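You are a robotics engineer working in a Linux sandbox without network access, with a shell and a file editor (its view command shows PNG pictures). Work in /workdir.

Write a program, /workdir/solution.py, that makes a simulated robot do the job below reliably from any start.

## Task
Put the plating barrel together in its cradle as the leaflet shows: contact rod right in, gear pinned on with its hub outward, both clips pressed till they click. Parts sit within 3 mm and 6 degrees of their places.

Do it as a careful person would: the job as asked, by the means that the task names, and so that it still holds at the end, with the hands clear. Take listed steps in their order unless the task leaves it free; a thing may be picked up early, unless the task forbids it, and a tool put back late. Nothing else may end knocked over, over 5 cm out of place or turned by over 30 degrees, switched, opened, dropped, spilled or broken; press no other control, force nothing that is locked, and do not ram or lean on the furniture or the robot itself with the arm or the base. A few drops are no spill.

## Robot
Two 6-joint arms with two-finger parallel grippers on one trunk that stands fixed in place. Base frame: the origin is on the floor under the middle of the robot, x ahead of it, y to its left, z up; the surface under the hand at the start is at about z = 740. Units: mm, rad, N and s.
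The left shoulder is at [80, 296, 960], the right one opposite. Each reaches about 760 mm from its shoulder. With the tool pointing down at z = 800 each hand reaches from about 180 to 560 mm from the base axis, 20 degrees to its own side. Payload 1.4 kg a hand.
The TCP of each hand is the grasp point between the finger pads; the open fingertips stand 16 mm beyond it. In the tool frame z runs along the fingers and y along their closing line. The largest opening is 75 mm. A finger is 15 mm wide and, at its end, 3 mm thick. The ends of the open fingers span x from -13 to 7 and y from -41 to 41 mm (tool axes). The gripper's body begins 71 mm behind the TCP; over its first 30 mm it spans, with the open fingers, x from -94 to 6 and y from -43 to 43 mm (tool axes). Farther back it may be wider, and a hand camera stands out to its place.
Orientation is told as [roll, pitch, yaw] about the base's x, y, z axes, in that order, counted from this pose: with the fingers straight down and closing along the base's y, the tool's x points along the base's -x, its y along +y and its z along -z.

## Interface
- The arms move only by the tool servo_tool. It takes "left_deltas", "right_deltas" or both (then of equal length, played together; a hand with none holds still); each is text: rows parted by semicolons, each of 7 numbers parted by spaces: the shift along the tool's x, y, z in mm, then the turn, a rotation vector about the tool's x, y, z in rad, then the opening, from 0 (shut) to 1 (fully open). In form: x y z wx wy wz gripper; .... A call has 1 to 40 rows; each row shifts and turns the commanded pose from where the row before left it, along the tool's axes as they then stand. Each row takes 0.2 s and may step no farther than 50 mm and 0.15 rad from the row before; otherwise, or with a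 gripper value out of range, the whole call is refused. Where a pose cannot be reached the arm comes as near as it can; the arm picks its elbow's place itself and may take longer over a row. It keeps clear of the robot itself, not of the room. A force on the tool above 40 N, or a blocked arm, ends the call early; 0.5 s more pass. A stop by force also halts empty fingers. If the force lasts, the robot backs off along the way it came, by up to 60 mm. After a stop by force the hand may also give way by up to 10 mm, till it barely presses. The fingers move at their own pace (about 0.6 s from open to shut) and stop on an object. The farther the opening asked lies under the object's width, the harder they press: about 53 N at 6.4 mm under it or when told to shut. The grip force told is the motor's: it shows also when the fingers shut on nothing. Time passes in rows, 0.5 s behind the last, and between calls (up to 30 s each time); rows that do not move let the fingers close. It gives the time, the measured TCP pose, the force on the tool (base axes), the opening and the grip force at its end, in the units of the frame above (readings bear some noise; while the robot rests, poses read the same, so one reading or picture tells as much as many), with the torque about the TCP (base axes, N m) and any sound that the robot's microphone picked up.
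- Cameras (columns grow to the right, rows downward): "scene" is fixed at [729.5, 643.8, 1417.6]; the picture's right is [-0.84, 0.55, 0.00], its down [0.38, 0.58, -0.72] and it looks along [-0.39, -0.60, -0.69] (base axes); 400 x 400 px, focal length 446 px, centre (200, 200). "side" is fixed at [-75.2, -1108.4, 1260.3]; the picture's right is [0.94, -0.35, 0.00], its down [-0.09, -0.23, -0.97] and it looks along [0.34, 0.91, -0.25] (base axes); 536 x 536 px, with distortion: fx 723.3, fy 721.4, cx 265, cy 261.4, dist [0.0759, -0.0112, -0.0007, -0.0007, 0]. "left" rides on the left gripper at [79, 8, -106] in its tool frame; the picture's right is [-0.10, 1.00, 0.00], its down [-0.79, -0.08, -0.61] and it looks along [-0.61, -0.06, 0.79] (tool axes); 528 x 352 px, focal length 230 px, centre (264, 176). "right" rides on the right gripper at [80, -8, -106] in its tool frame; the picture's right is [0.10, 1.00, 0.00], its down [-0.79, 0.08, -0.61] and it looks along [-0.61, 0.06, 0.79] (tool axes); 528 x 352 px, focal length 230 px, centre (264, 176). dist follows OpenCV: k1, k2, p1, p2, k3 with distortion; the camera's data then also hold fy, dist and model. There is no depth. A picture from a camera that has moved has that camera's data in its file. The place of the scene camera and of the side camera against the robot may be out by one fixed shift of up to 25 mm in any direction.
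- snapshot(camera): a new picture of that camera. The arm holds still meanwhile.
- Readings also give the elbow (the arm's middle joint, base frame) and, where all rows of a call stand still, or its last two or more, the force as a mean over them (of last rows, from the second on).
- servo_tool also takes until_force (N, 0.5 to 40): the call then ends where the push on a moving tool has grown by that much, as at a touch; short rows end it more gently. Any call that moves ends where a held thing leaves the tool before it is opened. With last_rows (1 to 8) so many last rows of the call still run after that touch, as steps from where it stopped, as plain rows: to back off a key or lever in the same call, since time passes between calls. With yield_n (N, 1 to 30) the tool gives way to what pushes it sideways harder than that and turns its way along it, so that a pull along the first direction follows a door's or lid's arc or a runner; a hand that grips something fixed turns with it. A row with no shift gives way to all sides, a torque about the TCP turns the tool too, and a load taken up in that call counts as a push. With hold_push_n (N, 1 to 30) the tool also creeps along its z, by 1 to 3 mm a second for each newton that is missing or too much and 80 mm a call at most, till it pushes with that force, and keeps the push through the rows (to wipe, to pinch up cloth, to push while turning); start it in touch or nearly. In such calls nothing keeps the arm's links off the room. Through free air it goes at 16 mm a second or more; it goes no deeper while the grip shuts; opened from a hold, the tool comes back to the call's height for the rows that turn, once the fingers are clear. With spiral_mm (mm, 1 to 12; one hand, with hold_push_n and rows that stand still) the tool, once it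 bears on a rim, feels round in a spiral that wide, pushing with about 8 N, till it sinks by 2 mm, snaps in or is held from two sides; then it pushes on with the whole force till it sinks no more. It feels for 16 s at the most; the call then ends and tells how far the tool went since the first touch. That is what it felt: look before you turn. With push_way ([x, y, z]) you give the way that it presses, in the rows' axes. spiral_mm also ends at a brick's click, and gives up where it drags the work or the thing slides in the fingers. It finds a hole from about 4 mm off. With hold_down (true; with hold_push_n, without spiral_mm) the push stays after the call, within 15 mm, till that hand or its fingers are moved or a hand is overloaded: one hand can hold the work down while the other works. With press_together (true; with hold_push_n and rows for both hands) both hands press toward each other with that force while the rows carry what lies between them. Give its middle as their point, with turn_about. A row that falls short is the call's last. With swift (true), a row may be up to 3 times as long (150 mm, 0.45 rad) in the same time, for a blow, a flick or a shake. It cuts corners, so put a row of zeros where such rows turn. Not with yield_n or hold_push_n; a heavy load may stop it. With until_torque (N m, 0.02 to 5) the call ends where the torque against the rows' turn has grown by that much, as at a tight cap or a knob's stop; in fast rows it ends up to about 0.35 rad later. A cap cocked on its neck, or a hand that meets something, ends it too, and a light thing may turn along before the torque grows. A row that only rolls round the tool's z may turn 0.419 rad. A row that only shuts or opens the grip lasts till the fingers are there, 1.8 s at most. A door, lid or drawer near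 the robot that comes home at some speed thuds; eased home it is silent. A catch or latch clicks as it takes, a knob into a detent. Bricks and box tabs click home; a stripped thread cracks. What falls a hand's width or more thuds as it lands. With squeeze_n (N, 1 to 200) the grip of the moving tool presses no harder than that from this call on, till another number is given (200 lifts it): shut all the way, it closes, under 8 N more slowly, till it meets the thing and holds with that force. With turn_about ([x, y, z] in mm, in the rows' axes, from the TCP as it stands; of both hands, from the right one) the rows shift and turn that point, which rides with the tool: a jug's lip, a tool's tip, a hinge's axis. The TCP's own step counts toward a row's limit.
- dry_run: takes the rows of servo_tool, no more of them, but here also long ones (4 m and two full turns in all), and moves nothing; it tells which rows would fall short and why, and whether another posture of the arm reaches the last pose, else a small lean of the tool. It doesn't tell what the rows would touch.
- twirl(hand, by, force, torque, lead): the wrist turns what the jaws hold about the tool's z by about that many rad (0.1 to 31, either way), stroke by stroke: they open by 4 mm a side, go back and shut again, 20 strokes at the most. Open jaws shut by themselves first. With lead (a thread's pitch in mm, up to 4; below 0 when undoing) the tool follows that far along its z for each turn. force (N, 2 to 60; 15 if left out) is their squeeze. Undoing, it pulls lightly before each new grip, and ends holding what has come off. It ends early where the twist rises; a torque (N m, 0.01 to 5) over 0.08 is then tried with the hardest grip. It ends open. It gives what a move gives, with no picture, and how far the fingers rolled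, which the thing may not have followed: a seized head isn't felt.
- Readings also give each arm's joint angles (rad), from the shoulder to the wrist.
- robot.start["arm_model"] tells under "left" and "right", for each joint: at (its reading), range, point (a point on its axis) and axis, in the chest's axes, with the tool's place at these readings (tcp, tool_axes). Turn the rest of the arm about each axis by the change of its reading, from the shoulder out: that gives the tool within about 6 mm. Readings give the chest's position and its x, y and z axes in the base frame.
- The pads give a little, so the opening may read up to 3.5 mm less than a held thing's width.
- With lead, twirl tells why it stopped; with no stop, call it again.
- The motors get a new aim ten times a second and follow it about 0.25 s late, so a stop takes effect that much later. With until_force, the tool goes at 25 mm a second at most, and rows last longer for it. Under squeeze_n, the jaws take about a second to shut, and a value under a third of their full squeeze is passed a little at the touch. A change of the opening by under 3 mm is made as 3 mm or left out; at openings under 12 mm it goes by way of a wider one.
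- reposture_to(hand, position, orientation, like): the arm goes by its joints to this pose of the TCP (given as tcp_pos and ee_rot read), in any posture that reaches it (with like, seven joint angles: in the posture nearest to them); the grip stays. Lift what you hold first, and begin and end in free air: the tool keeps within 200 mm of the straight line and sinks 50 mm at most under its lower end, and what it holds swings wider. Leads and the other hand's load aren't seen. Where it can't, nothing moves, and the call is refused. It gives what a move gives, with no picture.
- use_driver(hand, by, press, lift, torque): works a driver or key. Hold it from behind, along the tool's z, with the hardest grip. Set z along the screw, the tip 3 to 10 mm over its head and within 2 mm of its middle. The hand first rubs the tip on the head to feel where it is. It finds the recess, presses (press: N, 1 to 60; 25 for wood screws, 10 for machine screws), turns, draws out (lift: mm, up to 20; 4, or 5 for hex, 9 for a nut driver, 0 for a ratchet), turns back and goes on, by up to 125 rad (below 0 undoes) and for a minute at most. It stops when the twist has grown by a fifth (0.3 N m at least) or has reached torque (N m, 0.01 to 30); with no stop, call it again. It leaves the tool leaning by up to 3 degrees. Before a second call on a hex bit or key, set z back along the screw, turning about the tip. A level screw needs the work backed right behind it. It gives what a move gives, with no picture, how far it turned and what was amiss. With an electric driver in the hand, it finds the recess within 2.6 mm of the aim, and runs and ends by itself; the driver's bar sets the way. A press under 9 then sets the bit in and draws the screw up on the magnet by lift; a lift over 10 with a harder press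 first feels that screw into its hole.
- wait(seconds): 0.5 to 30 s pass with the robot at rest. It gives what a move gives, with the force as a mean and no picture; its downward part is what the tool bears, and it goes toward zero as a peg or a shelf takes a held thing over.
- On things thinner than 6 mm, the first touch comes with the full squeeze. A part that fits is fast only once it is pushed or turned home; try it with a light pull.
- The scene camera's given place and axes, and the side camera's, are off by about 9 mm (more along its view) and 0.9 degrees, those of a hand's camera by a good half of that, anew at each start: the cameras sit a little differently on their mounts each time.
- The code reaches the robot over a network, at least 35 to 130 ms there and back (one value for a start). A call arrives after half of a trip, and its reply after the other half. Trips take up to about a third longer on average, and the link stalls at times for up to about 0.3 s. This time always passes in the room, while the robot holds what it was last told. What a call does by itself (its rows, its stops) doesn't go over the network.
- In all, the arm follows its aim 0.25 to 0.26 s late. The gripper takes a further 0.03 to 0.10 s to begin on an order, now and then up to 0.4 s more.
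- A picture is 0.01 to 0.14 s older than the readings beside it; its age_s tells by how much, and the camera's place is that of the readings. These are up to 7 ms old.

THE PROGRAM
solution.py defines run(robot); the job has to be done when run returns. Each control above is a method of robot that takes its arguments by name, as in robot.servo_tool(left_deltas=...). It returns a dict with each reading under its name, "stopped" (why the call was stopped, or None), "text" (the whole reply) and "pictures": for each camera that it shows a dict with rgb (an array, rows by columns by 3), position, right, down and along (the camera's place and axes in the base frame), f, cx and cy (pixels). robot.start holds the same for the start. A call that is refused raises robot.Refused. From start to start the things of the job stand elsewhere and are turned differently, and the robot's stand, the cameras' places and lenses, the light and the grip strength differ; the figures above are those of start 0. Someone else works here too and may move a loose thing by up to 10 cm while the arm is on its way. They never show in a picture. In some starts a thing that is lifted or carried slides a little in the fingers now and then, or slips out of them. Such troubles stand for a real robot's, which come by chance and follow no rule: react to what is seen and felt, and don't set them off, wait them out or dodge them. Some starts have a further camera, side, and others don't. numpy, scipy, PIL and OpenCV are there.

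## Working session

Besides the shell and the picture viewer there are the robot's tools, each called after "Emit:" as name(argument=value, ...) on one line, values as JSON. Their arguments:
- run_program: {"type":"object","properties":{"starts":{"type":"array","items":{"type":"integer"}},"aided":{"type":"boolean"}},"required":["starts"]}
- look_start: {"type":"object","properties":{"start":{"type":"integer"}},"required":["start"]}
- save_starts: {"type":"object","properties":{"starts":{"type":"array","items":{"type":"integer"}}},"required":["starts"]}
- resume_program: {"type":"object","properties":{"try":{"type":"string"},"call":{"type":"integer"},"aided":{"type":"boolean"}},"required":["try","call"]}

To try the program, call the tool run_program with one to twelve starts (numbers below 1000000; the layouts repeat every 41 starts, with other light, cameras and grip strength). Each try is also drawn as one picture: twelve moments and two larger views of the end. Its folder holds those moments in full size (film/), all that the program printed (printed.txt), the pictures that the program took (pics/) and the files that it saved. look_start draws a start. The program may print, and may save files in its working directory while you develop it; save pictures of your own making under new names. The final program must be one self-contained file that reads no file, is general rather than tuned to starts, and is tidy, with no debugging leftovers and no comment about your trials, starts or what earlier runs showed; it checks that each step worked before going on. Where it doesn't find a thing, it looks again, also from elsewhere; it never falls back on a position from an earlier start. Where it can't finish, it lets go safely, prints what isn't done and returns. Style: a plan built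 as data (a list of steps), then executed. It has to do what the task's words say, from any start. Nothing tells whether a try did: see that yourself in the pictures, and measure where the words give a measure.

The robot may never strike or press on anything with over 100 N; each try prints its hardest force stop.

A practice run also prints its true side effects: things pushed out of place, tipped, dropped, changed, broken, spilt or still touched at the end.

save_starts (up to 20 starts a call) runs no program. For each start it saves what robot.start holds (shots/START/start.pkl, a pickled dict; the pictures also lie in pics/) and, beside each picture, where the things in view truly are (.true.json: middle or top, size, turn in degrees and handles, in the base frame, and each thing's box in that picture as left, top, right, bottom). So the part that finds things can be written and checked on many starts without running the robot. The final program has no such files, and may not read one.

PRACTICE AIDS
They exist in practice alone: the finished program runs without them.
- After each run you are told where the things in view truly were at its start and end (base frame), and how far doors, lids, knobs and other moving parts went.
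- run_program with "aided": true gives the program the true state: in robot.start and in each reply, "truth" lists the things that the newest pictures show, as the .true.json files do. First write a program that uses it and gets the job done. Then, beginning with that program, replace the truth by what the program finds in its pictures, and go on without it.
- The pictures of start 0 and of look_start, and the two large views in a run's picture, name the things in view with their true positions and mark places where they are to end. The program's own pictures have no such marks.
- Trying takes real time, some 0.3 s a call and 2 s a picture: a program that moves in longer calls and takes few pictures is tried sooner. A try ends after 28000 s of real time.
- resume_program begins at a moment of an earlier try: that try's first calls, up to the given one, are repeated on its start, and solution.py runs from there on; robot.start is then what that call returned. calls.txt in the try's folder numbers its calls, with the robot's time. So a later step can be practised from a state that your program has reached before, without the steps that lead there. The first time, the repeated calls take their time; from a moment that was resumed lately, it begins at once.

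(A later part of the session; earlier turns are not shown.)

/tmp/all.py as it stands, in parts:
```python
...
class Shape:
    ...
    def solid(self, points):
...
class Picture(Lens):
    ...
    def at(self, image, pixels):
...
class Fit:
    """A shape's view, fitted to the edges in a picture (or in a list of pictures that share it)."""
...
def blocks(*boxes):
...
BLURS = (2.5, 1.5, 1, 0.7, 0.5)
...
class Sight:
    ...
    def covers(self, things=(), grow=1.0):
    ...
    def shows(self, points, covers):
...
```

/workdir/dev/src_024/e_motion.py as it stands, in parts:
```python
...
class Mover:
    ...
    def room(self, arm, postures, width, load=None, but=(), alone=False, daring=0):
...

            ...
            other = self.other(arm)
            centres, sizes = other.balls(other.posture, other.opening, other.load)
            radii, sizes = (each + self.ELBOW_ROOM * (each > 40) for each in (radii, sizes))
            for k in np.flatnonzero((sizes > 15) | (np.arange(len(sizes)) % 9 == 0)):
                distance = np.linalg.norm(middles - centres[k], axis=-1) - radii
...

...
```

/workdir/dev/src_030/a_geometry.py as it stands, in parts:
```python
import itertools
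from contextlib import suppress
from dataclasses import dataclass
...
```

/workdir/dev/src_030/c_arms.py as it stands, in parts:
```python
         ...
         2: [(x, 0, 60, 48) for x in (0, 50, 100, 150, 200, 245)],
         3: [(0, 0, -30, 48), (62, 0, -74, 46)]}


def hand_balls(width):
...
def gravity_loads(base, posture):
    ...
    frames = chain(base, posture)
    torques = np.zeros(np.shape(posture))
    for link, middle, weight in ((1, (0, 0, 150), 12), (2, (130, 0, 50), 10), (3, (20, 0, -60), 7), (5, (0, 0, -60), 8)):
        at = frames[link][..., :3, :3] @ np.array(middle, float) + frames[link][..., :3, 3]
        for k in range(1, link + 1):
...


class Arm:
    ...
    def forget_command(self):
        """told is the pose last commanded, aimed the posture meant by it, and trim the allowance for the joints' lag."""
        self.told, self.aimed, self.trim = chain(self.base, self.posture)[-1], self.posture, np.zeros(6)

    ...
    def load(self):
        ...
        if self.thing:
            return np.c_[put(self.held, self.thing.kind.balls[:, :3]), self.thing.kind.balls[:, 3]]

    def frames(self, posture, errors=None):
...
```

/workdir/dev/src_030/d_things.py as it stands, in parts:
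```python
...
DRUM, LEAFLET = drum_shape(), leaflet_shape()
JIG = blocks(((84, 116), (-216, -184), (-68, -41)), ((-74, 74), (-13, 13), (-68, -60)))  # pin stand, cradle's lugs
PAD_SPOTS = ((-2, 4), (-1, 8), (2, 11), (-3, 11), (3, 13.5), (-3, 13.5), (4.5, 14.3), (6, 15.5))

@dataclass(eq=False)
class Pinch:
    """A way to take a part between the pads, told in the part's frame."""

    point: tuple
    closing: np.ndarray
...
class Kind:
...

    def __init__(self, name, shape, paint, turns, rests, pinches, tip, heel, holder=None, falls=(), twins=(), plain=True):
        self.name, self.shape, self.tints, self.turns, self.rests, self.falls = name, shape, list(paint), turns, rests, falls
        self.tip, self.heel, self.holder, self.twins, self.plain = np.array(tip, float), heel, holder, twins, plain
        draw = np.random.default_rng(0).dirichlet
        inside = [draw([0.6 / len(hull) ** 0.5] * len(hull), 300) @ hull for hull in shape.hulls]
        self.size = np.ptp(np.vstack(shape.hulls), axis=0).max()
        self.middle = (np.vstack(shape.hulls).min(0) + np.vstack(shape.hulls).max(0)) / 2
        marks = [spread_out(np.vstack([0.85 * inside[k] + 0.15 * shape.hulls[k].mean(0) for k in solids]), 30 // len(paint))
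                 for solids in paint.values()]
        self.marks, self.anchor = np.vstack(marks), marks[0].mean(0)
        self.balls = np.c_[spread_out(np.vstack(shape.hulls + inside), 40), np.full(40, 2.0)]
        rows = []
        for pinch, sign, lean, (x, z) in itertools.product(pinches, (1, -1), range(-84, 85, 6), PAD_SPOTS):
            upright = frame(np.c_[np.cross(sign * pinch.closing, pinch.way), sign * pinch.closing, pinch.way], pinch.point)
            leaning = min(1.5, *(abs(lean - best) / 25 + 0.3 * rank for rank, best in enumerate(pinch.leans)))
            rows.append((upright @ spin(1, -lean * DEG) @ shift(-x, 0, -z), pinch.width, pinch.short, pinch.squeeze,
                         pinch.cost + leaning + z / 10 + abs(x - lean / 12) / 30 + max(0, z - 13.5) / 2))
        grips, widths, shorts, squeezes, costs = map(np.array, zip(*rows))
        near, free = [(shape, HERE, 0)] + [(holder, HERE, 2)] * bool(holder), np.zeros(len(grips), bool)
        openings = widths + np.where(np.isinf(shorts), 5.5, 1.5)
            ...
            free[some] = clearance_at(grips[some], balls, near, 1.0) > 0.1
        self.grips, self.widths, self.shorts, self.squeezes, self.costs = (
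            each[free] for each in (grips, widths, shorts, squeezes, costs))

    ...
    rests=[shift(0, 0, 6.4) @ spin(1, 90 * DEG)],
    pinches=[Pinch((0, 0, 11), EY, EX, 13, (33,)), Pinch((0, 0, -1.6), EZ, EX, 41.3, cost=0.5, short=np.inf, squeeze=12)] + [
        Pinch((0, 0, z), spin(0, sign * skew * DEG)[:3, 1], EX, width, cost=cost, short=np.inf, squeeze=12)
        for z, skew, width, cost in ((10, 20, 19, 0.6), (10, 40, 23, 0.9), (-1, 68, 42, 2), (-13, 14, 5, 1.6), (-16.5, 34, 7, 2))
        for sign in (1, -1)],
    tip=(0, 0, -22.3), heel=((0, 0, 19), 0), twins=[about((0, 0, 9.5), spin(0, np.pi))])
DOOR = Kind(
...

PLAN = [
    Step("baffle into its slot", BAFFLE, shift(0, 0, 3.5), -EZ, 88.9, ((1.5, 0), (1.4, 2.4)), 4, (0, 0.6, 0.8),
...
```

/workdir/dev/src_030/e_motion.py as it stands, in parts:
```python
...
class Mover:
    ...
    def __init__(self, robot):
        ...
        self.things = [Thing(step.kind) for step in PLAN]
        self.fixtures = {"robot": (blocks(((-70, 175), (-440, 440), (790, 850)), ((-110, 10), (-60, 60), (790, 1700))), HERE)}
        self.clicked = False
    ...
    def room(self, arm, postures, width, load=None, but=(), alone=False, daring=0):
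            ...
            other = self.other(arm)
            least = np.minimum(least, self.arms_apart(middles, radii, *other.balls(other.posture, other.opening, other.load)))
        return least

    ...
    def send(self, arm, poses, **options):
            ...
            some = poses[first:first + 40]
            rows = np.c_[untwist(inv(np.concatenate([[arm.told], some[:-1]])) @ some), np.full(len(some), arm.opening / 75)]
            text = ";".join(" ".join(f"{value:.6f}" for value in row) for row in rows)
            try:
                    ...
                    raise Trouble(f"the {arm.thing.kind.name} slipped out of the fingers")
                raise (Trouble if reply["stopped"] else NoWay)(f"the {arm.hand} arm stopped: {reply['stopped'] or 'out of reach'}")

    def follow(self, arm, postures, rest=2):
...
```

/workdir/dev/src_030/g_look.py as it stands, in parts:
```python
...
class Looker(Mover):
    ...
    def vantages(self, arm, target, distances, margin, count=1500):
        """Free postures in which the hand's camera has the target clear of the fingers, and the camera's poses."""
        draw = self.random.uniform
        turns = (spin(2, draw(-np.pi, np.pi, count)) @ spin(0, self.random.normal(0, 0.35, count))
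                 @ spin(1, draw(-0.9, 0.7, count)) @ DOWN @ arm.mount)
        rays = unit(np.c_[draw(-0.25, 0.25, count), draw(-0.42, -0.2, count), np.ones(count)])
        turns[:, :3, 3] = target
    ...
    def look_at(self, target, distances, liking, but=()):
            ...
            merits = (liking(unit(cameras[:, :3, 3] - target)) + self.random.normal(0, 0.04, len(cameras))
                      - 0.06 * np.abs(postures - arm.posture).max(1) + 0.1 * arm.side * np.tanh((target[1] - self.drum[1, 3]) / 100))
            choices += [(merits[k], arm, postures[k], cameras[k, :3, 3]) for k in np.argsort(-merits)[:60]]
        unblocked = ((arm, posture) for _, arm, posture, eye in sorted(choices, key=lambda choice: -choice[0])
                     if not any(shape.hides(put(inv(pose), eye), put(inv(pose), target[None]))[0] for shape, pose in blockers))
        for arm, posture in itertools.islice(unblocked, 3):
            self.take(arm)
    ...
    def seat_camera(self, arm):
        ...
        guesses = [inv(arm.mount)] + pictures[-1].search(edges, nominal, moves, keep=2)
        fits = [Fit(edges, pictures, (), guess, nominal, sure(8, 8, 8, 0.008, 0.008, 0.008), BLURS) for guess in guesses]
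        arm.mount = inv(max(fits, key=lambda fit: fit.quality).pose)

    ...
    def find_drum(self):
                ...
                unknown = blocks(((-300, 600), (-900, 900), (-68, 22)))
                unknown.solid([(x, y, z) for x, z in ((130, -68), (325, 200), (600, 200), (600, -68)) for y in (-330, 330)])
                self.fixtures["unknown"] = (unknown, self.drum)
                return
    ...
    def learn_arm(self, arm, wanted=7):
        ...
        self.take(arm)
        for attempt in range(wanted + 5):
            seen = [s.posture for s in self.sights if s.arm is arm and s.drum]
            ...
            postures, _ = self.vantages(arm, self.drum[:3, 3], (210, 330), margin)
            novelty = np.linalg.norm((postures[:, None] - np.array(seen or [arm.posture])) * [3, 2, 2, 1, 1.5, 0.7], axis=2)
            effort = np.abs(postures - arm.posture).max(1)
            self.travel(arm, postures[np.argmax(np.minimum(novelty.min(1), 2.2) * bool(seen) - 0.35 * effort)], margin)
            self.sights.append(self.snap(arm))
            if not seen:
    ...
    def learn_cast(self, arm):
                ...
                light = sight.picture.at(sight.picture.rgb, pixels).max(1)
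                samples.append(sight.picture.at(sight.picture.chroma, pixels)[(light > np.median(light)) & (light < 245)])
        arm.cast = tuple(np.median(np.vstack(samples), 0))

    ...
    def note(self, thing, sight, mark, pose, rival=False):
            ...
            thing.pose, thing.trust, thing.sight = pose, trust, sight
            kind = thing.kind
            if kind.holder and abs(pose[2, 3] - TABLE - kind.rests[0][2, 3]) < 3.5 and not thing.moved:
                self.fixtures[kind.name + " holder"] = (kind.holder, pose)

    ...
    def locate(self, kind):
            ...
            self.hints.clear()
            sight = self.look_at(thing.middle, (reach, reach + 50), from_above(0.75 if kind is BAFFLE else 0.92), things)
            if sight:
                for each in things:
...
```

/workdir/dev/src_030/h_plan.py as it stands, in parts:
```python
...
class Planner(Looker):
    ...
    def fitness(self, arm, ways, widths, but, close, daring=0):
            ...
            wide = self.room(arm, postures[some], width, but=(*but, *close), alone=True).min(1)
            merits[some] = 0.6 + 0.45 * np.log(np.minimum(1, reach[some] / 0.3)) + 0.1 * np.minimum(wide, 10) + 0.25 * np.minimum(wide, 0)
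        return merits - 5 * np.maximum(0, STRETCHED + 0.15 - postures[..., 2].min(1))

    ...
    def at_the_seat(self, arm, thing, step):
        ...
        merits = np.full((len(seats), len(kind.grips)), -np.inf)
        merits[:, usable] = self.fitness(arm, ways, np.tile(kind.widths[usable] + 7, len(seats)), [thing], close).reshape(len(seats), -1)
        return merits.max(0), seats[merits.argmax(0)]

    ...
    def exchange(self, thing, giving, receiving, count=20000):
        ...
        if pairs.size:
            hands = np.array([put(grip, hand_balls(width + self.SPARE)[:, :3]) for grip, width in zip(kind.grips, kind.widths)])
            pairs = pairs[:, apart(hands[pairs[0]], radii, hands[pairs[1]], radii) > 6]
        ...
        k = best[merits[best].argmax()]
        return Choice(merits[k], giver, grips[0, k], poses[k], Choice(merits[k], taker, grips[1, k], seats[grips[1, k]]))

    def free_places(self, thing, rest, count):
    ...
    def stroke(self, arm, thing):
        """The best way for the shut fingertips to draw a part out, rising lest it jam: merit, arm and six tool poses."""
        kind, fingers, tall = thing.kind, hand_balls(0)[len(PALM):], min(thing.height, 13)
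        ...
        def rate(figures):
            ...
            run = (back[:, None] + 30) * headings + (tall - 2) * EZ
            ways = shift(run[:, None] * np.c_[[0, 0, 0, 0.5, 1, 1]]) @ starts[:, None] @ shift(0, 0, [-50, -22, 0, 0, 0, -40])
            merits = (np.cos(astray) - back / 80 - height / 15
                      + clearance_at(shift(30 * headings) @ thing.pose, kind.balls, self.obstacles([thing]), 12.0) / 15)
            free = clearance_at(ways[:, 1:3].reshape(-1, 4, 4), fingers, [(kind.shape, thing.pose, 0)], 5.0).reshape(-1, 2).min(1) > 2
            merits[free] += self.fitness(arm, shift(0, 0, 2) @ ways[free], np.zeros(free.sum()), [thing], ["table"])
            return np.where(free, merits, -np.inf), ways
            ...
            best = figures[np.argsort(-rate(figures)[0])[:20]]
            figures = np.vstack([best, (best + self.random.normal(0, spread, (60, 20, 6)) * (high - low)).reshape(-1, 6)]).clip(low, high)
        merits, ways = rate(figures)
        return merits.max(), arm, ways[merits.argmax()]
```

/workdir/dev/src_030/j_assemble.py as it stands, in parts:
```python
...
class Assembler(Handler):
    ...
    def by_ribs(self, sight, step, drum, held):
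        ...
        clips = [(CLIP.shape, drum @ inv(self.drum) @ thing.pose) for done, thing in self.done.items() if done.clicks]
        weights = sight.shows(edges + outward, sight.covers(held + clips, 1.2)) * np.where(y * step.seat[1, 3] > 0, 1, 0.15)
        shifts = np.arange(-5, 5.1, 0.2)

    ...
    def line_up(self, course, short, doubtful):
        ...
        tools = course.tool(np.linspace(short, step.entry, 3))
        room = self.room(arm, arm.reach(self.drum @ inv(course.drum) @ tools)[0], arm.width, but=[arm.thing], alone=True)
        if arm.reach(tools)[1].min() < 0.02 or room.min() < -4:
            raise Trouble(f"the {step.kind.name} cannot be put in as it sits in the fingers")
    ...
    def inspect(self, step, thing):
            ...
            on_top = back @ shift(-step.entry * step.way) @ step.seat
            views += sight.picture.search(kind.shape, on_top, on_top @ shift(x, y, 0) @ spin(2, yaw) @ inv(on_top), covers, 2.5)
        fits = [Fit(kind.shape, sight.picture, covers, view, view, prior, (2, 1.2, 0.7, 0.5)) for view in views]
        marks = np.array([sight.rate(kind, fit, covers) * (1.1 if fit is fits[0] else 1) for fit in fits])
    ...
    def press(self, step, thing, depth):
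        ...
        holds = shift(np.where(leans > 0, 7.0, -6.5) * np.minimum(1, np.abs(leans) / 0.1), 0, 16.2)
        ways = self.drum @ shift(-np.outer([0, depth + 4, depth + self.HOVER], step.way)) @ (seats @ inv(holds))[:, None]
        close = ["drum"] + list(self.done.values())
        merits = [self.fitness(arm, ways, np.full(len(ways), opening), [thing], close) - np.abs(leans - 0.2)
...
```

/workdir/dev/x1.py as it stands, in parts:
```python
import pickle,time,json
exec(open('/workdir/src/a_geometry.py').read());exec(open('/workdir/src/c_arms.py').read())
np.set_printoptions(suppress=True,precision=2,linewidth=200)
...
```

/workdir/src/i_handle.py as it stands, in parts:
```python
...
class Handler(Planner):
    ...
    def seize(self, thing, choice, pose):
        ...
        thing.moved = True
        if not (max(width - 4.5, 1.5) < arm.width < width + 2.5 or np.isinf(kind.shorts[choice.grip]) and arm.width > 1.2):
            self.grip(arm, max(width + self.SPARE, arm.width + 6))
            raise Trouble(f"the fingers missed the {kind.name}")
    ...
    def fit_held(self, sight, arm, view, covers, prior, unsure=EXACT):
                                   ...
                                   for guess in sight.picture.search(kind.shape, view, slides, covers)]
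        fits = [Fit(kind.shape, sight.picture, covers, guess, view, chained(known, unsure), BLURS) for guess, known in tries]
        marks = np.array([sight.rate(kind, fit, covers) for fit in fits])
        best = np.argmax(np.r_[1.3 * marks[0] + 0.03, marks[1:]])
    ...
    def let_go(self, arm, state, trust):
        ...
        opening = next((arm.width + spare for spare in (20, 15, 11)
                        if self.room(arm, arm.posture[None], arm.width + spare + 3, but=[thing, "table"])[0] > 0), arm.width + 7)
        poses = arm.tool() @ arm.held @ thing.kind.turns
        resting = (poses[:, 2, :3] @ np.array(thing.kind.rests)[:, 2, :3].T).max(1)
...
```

```bash
cd /workdir; export OMP_NUM_THREADS=1; cat > /tmp/wrap.py <<'E'
exec(open('/workdir/dev/sub.py').read())
sub('src/a_geometry.py','''import itertools
from contextlib''','''"""Puts the plating barrel together in its cradle.

The hand cameras find the drum and the parts by fitting their edges, and the sights of the drum calibrate both arms.
PLAN lists the steps. For each, a part is located, taken up, lined up by sight, felt in, pushed home and checked;
a step that doesn't come off is begun again from a fresh look.

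Poses are 4 x 4 matrices. Units: mm, rad, N.
"""
import itertools
from contextlib''')
sub('src/c_arms.py','''    torques = np.zeros(np.shape(posture))
    for link, middle, weight in ((1, (0, 0, 150), 12), (2, (130, 0, 50), 10), (3, (20, 0, -60), 7), (5, (0, 0, -60), 8)):
''','''    torques = np.zeros(np.shape(posture))
    for link, middle, weight in WEIGHTS:
''')
sub('src/c_arms.py','''         3: [(0, 0, -30, 48), (62, 0, -74, 46)]}
''','''         3: [(0, 0, -30, 48), (62, 0, -74, 46)]}
WEIGHTS = ((1, (0, 0, 150), 12), (2, (130, 0, 50), 10), (3, (20, 0, -60), 7), (5, (0, 0, -60), 8))
''')
sub('src/c_arms.py','''told is the pose last commanded, aimed the posture meant by it, and trim the allowance for the joints' lag.''','''told is the pose last commanded, aimed the posture meant by it, trim the allowance for the joints' lag.''')
sub('src/d_things.py','''    def __init__(self, name, shape, paint, turns, rests, pinches, tip, heel, holder=None, falls=(), twins=(), plain=True):
        self.name, self.shape, self.tints, self.turns, self.rests, self.falls = name, shape, list(paint), turns, rests, falls
        self.tip, self.heel, self.holder, self.twins, self.plain = np.array(tip, float), heel, holder, twins, plain
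''','''    def __init__(self, name, shape, paint, turns, rests, pinches, tip, heel,
                 holder=None, falls=(), twins=(), plain=True):
        self.name, self.shape, self.tints = name, shape, list(paint)
        self.turns, self.rests, self.falls, self.twins = turns, rests, falls, twins
        self.tip, self.heel, self.holder, self.plain = np.array(tip, float), heel, holder, plain
''')
sub('src/d_things.py','''        marks = [spread_out(np.vstack([0.85 * inside[k] + 0.15 * shape.hulls[k].mean(0) for k in solids]), 30 // len(paint))
                 for solids in paint.values()]
''','''        cores = [0.85 * points + 0.15 * hull.mean(0) for points, hull in zip(inside, shape.hulls)]
        marks = [spread_out(np.vstack([cores[k] for k in solids]), 30 // len(paint)) for solids in paint.values()]
''')
sub('src/d_things.py','''40), np.full(40, 2.0)]
        rows = []
''','''40), np.full(40, 2.0)]
        self.grips, self.widths, self.shorts, self.squeezes, self.costs = self.list_grips(pinches)

    def list_grips(self, pinches):
        """Every tool pose for these pinches in which the fingers have room, and the figures that go with each."""
        rows = []
''')
sub('src/d_things.py','''            upright = frame(np.c_[np.cross(sign * pinch.closing, pinch.way), sign * pinch.closing, pinch.way], pinch.point)
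''','''            closing = sign * pinch.closing
            upright = frame(np.c_[np.cross(closing, pinch.way), closing, pinch.way], pinch.point)
''')
sub('src/d_things.py','''[(shape, HERE, 0)] + [(holder, HERE, 2)] * bool(holder), np''','''[(self.shape, HERE, 0)] + [(self.holder, HERE, 2)] * bool(self.holder), np''')
sub('src/d_things.py','''        self.grips, self.widths, self.shorts, self.squeezes, self.costs = (
            each[free] for each in (grips, widths, shorts, squeezes, costs))''','''        return [each[free] for each in (grips, widths, shorts, squeezes, costs)]''')
sub('src/d_things.py','''    pinches=[Pinch((0, 0, 11), EY, EX, 13, (33,)), Pinch((0, 0, -1.6), EZ, EX, 41.3, cost=0.5, short=np.inf, squeeze=12)] + [
''','''    pinches=[Pinch((0, 0, 11), EY, EX, 13, (33,)),
             Pinch((0, 0, -1.6), EZ, EX, 41.3, cost=0.5, short=np.inf, squeeze=12)] + [
''')
sub('src/d_things.py','''(-1, 68, 42, 2), (-13, 14, 5, 1.6), (-16.5, 34, 7, 2))
''','''(-1, 68, 42, 2),
                                     (-13, 14, 5, 1.6), (-16.5, 34, 7, 2))
''')
s=open('src/d_things.py').read();a=s.index('PLAN = [');b=s.index(']\n\n\n@dataclass(eq=False)\nclass Thing')
open('src/d_things.py','w').write(s[:a]+'''DOOR_AJAR = [turn @ twist(move) @ turn for turn in DOOR.turns for move in (
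    (0, 4, 3, 0.044, 0, 0), (0, 7, 3, 0.044, 0, 0), (3.5, 0, 3, 0, -0.13, 0),
    (3.5, 4, 6, 0, 0, 0), (3.5, -4, 6, 0, 0, 0))]
PLAN = [
    Step("baffle into its slot", BAFFLE, shift(0, 0, 3.5), way=-EZ, entry=88.9,
         plays=((1.5, 0), (1.4, 2.4)), force=4, view=(0, 0.6, 0.8), throat=18, slotted=True),
    Step("contact rod right in", ROD, shift(0, 96, 0), way=-EY, entry=136,
         plays=((2.8, 2.8), (2.8, 2.8)), force=9, view=(0.6, 0.1, 0.8)),
    Step("gear onto the shaft, hub outward", GEAR, shift(0, -85, 0) @ spin(0, 90 * DEG), way=EY, entry=34,
         plays=((1.4, 1.4), (1.4, 1.4)), force=7, view=(0.5, 0.35, 0.8)),
    Step("pin through the shaft", PIN, shift(0, -111.5, 6), way=-EZ, entry=22.3,
         plays=((2.4, 2.4), (2.4, 2.4)), force=4, view=(0.65, 0.45, 0.6)),
    Step("door onto the collar", DOOR, shift(0, 0, 52), way=-EZ, entry=6,
         plays=((1.5, 1.5), (1.5, 1.5)), force=5, view=(0.75, 0.2, 0.6), ajar=DOOR_AJAR),
    Step("clip at the gear's end", CLIP, shift(0, -45, 57), way=-EZ, entry=12.4,
         plays=((1.6, 0), (0, 1.4)), force=23, view=(0.6, 0.5, 0.6), clicks=True),
    Step("clip at the rod's end", CLIP, shift(0, 45, 57), way=-EZ, entry=12.4,
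         plays=((1.6, 0), (0, 1.4)), force=23, view=(0.6, 0.5, 0.6), clicks=True),
'''+s[b:])
sub('src/d_things.py','''JIG = blocks(''','''TRUNK = blocks(((-70, 175), (-440, 440), (790, 850)), ((-110, 10), (-60, 60), (790, 1700)))
JIG = blocks(''')
sub('src/e_motion.py','''(blocks(((-70, 175), (-440, 440), (790, 850)), ((-110, 10), (-60, 60), (790, 1700))), HERE)}''','''(TRUNK, HERE)}''')
sub('src/e_motion.py','''            least = np.minimum(least, self.arms_apart(middles, radii, *other.balls(other.posture, other.opening, other.load)))
''','''            centres, sizes = other.balls(other.posture, other.opening, other.load)
            least = np.minimum(least, self.arms_apart(middles, radii, centres, sizes))
''')
sub('src/e_motion.py','''            rows = np.c_[untwist(inv(np.concatenate([[arm.told], some[:-1]])) @ some), np.full(len(some), arm.opening / 75)]
''','''            before = np.concatenate([[arm.told], some[:-1]])
            rows = np.c_[untwist(inv(before) @ some), np.full(len(some), arm.opening / 75)]
''')
sub('src/e_motion.py','''                raise (Trouble if reply["stopped"] else NoWay)(f"the {arm.hand} arm stopped: {reply['stopped'] or 'out of reach'}")
''','''                if reply["stopped"]:
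                    raise Trouble(f"the {arm.hand} arm stopped: {reply['stopped']}")
                raise NoWay(f"the {arm.hand} arm fell short")
''')
sub('src/g_look.py','''np.abs(postures - arm.posture).max(1) + 0.1 * arm.side * np.tanh''','''np.abs(postures - arm.posture).max(1)
                      + 0.1 * arm.side * np.tanh''')
sub('src/g_look.py','''put(inv(pose), target[None]))[0] for shape, pose in blockers))''','''put(inv(pose), target[None]))[0]
                                for shape, pose in blockers))''')
sub('src/g_look.py','''        fits = [Fit(edges, pictures, (), guess, nominal, sure(8, 8, 8, 0.008, 0.008, 0.008), BLURS) for guess in guesses]
''','''        prior = sure(8, 8, 8, 0.008, 0.008, 0.008)
        fits = [Fit(edges, pictures, (), guess, nominal, prior, BLURS) for guess in guesses]
''')
sub('src/g_look.py','''                unknown.solid([(x, y, z) for x, z in ((130, -68), (325, 200), (600, 200), (600, -68)) for y in (-330, 330)])
''','''                behind = ((130, -68), (325, 200), (600, 200), (600, -68))
                unknown.solid([(x, y, z) for x, z in behind for y in (-330, 330)])
''')
sub('src/g_look.py','''        for attempt in range(wanted + 5):''','''        for _ in range(wanted + 5):''')
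sub('src/g_look.py','''            novelty = np.linalg.norm((postures[:, None] - np.array(seen or [arm.posture])) * [3, 2, 2, 1, 1.5, 0.7], axis=2)
            effort = np.abs(postures - arm.posture).max(1)
            self.travel(arm, postures[np.argmax(np.minimum(novelty.min(1), 2.2) * bool(seen) - 0.35 * effort)], margin)
''','''            changes = (postures[:, None] - np.array(seen or [arm.posture])) * [3, 2, 2, 1, 1.5, 0.7]
            novelty = np.minimum(np.linalg.norm(changes, axis=2).min(1), 2.2) * bool(seen)
            effort = np.abs(postures - arm.posture).max(1)
            self.travel(arm, postures[np.argmax(novelty - 0.35 * effort)], margin)
''')
sub('src/g_look.py','''                samples.append(sight.picture.at(sight.picture.chroma, pixels)[(light > np.median(light)) & (light < 245)])
''','''                lit = pixels[(light > np.median(light)) & (light < 245)]
                samples.append(sight.picture.at(sight.picture.chroma, lit))
''')
sub('src/g_look.py','''            sight = self.look_at(thing.middle, (reach, reach + 50), from_above(0.75 if kind is BAFFLE else 0.92), things)
''','''            steepness = 0.75 if kind is BAFFLE else 0.92
            sight = self.look_at(thing.middle, (reach, reach + 50), from_above(steepness), things)
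''')
sub('src/h_plan.py','''            merits[some] = 0.6 + 0.45 * np.log(np.minimum(1, reach[some] / 0.3)) + 0.1 * np.minimum(wide, 10) + 0.25 * np.minimum(wide, 0)
''','''            merits[some] = (0.6 + 0.45 * np.log(np.minimum(1, reach[some] / 0.3))
                            + 0.1 * np.minimum(wide, 10) + 0.25 * np.minimum(wide, 0))
''')
sub('src/h_plan.py','''        merits[:, usable] = self.fitness(arm, ways, np.tile(kind.widths[usable] + 7, len(seats)), [thing], close).reshape(len(seats), -1)
''','''        openings = np.tile(kind.widths[usable] + 7, len(seats))
        merits[:, usable] = self.fitness(arm, ways, openings, [thing], close).reshape(len(seats), -1)
''')
sub('src/h_plan.py','''        kind = thing.kind
        options = [(arm, self.on_the_table(arm, thing, thing.pose @ kind.grips, kind.widths) - kind.costs - thing.shunned,
''','''        kind, tools = thing.kind, thing.pose @ thing.kind.grips
        options = [(arm, self.on_the_table(arm, thing, tools, kind.widths) - kind.costs - thing.shunned,
''')
sub('src/h_plan.py','''[:, :3]) for grip, width in zip(kind.grips, kind.widths)])''','''[:, :3])
                              for grip, width in zip(kind.grips, kind.widths)])''')
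sub('src/h_plan.py','''        return Choice(merits[k], giver, grips[0, k], poses[k], Choice(merits[k], taker, grips[1, k], seats[grips[1, k]]))
''','''        first, second = grips[:, k]
        return Choice(merits[k], giver, first, poses[k], Choice(merits[k], taker, second, seats[second]))
''')
sub('src/h_plan.py','''        draw = self.random.uniform
        poses = (self.drum @ shift(draw(-140, 100, 3000), draw(-300, 280, 3000), -68) @ spin(2, draw(-np.pi, np.pi, 3000))
                 @ shift(-put(rest, thing.kind.middle) * [1, 1, 0]) @ rest)
''','''        x, y, yaw = (self.random.uniform(*span, 3000) for span in ((-140, 100), (-300, 280), (-np.pi, np.pi)))
        poses = self.drum @ shift(x, y, -68) @ spin(2, yaw) @ shift(-put(rest, thing.kind.middle) * [1, 1, 0]) @ rest
''')
sub('src/h_plan.py','''The best way for the shut fingertips to draw a part out, rising lest it jam: merit, arm and six tool poses.''','''The best way for the shut fingertips to draw a part out, rising lest it jam: merit, arm, six tool poses.''')
sub('src/h_plan.py','''            ways = shift(run[:, None] * np.c_[[0, 0, 0, 0.5, 1, 1]]) @ starts[:, None] @ shift(0, 0, [-50, -22, 0, 0, 0, -40])
''','''            ways = (shift(run[:, None] * np.c_[[0, 0, 0, 0.5, 1, 1]]) @ starts[:, None]
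                    @ shift(0, 0, [-50, -22, 0, 0, 0, -40]))
''')
sub('src/h_plan.py','''            free = clearance_at(ways[:, 1:3].reshape(-1, 4, 4), fingers, [(kind.shape, thing.pose, 0)], 5.0).reshape(-1, 2).min(1) > 2
''','''            beside = clearance_at(ways[:, 1:3].reshape(-1, 4, 4), fingers, [(kind.shape, thing.pose, 0)], 5.0)
            free = beside.reshape(-1, 2).min(1) > 2
''')
sub('src/h_plan.py','''            figures = np.vstack([best, (best + self.random.normal(0, spread, (60, 20, 6)) * (high - low)).reshape(-1, 6)]).clip(low, high)
''','''            varied = best + self.random.normal(0, spread, (60, 20, 6)) * (high - low)
            figures = np.vstack([best, *varied]).clip(low, high)
''')
sub('src/i_handle.py','''        if not (max(width - 4.5, 1.5) < arm.width < width + 2.5 or np.isinf(kind.shorts[choice.grip]) and arm.width > 1.2):
''','''        only_carried = np.isinf(kind.shorts[choice.grip])
        if not (max(width - 4.5, 1.5) < arm.width < width + 2.5 or only_carried and arm.width > 1.2):
''')
sub('src/i_handle.py','''chained(known, unsure), BLURS) for guess, known in tries]''','''chained(known, unsure), BLURS)
                for guess, known in tries]''')
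sub('src/i_handle.py','''but=[thing, "table"])[0] > 0), arm.width + 7)''','''but=[thing, "table"])[0] > 0),
                       arm.width + 7)''')
sub('src/j_assemble.py','''        weights = sight.shows(edges + outward, sight.covers(held + clips, 1.2)) * np.where(y * step.seat[1, 3] > 0, 1, 0.15)
''','''        seen = sight.shows(edges + outward, sight.covers(held + clips, 1.2))
        weights = seen * np.where(y * step.seat[1, 3] > 0, 1, 0.15)
''')
sub('src/j_assemble.py','''        room = self.room(arm, arm.reach(self.drum @ inv(course.drum) @ tools)[0], arm.width, but=[arm.thing], alone=True)
''','''        postures = arm.reach(self.drum @ inv(course.drum) @ tools)[0]
        room = self.room(arm, postures, arm.width, but=[arm.thing], alone=True)
''')
sub('src/j_assemble.py','''            views += sight.picture.search(kind.shape, on_top, on_top @ shift(x, y, 0) @ spin(2, yaw) @ inv(on_top), covers, 2.5)
''','''            slides = on_top @ shift(x, y, 0) @ spin(2, yaw) @ inv(on_top)
            views += sight.picture.search(kind.shape, on_top, slides, covers, 2.5)
''')
sub('src/j_assemble.py','''        ways = self.drum @ shift(-np.outer([0, depth + 4, depth + self.HOVER], step.way)) @ (seats @ inv(holds))[:, None]
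''','''        stations = shift(-np.outer([0, depth + 4, depth + self.HOVER], step.way))
        ways = self.drum @ stations @ (seats @ inv(holds))[:, None]
''')
E
python /tmp/wrap.py; awk 'length>120{print FILENAME":"FNR": "length": "$0}' src/*.py
python - <<'E'
import glob,numpy as np
def ns(d):
    g={'__name__':'__main__'};exec(compile(''.join(open(f).read() for f in sorted(glob.glob(d+'/*.py'))),d,'exec'),g);return g
A,B=ns('/workdir/dev/src_030'),ns('/workdir/src')
for a,b in zip(A['KINDS'],B['KINDS']):
    print(a.name,all(np.array_equal(getattr(a,k),getattr(b,k)) for k in 'grips widths shorts squeezes costs marks anchor balls turns rests falls twins tip plain tints'.split()),set(a.__dict__)==set(b.__dict__))
for a,b in zip(A['PLAN'],B['PLAN']): print(all(np.array_equal(v,b.__dict__[k]) for k,v in a.__dict__.items() if k!='kind'),a.kind.name==b.kind.name)
E
cat src/*.py | python -c "
import sys,re
L=sys.stdin.read().split('\n')
for i,l in enumerate(L):
    if (l.startswith(('def ','class ','@','# ------')) and not L[i-1].startswith(('@','#')) and not (L[i-1]=='' and (L[i-2]=='' or L[i-2].startswith('#')))): print(i,repr(L[i-2][:40]),repr(L[i-1][:40]),l)
    if l=='' and L[i-1]=='' and L[i-2]=='': print('3 blanks',i)
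    if l!=l.rstrip(): print('trailing',i)
"
```

```text
gear True True
baffle True True
door True True
contact rod True True
pin True True
clip True True
True True
True True
True True
True True
True True
True True
True True
204 'def read_pose(reply, hand):' '    return frame(Rotation.from_euler("xy' # ---------------------------------------------------------------- shapes, and fitting them to pictures
463 '            self.amount = weights.sum()' '            self.quality = weights @ mat' # ---------------------------------------------------------------- the arms' bodies and their errors
605 '    return np.concatenate([(some[:, 2, :' '                           for some in n' # ---------------------------------------------------------------- the shapes of the hand and of the parts
```

```bash
cd /workdir; ls src dev | head -80; for f in src/b_vision.py src/c_arms.py src/d_shapes.py src/d_things.py src/e_motion.py; do echo "== $f"; head -4 $f; echo ...; tail -2 $f; done; tail -3 src/a_geometry.py
```

```text
dev:
__pycache__
cal.py
cal4.pkl
cal_drum.py
cal_drum0.py
cal_grip.py
cal_grip2.py
cal_grip3.py
cu.py
drum1.pkl
dump.py
dx_left.pkl
dx_right.pkl
env.py
fake.py
fake2.py
find.py
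g0.pkl
g1.pkl
kin.py
lab.py
layouts.py
mk.sh
mont.py
mt3.pkl
ov.py
own.pkl
pshape.py
rec.py
roc.py
rp.py
shapes.py
sm.sh
src_013
src_014
src_015
src_016
src_022
src_023
src_024
src_027
src_028
src_030
sub.py
t1.py
t10.py
t11.py
t12.py
t13.py
t14.py
t15.py
t16.py
t17.py
t18.py
t19.py
t2.py
t20.py
t21.py
t22.py
t23.py
t24.py
t25.py
t26.py
t27.py
t28.py
t29.py
t3.py
t30.py
t31.py
t32.py
t33.py
t34.py
t35.py
t36.py
t37.py
t38.py
t39.py
t4.py
t40.py
== src/b_vision.py
# ---------------------------------------------------------------- shapes, and fitting them to pictures

class Shape:
    """A thing as convex solids, with points along the edges that a camera can see."""
...
            self.amount = weights.sum()
            self.quality = weights @ match[rows, best] / self.amount
== src/c_arms.py
# ---------------------------------------------------------------- the arms' bodies and their errors

def finger_points():
    """Points on one finger (y counts outward from its pad), each with the room it is given."""
...
    return np.concatenate([(some[:, 2, :3] @ balls[:, :3].T - balls[:, 3]).min(1) + some[:, 2, 3]
                           for some in np.array_split(poses, 1 + len(poses) // 2000)])
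== src/d_shapes.py
# ---------------------------------------------------------------- the shapes of the hand and of the parts

def gripper_shape(side, width):
    """The fingers' edges as the hand's own camera sees them, and the solids that block its sight."""
...
    shape.solid(face + list(corners((0, 200), (-210, 210), (0,))) + [(200, y, 265) for y in (-210, 210)])
    return shape
== src/d_things.py


# ---------------------------------------------------------------- the parts and the plan

...
    def overturned(self):
        return self.pose[2, :3] @ self.kind.rests[0][2, :3] < 0.9
== src/e_motion.py


# ---------------------------------------------------------------- moving

...
        arm.opening = float(np.clip(opening, 0, 75))
        self.send(arm, np.array([arm.told] * 2), **options)

def read_pose(reply, hand):
    return frame(Rotation.from_euler("xyz", reply[hand + "_ee_rot"]).as_matrix(), reply[hand + "_tcp_pos"]) @ DOWN
```

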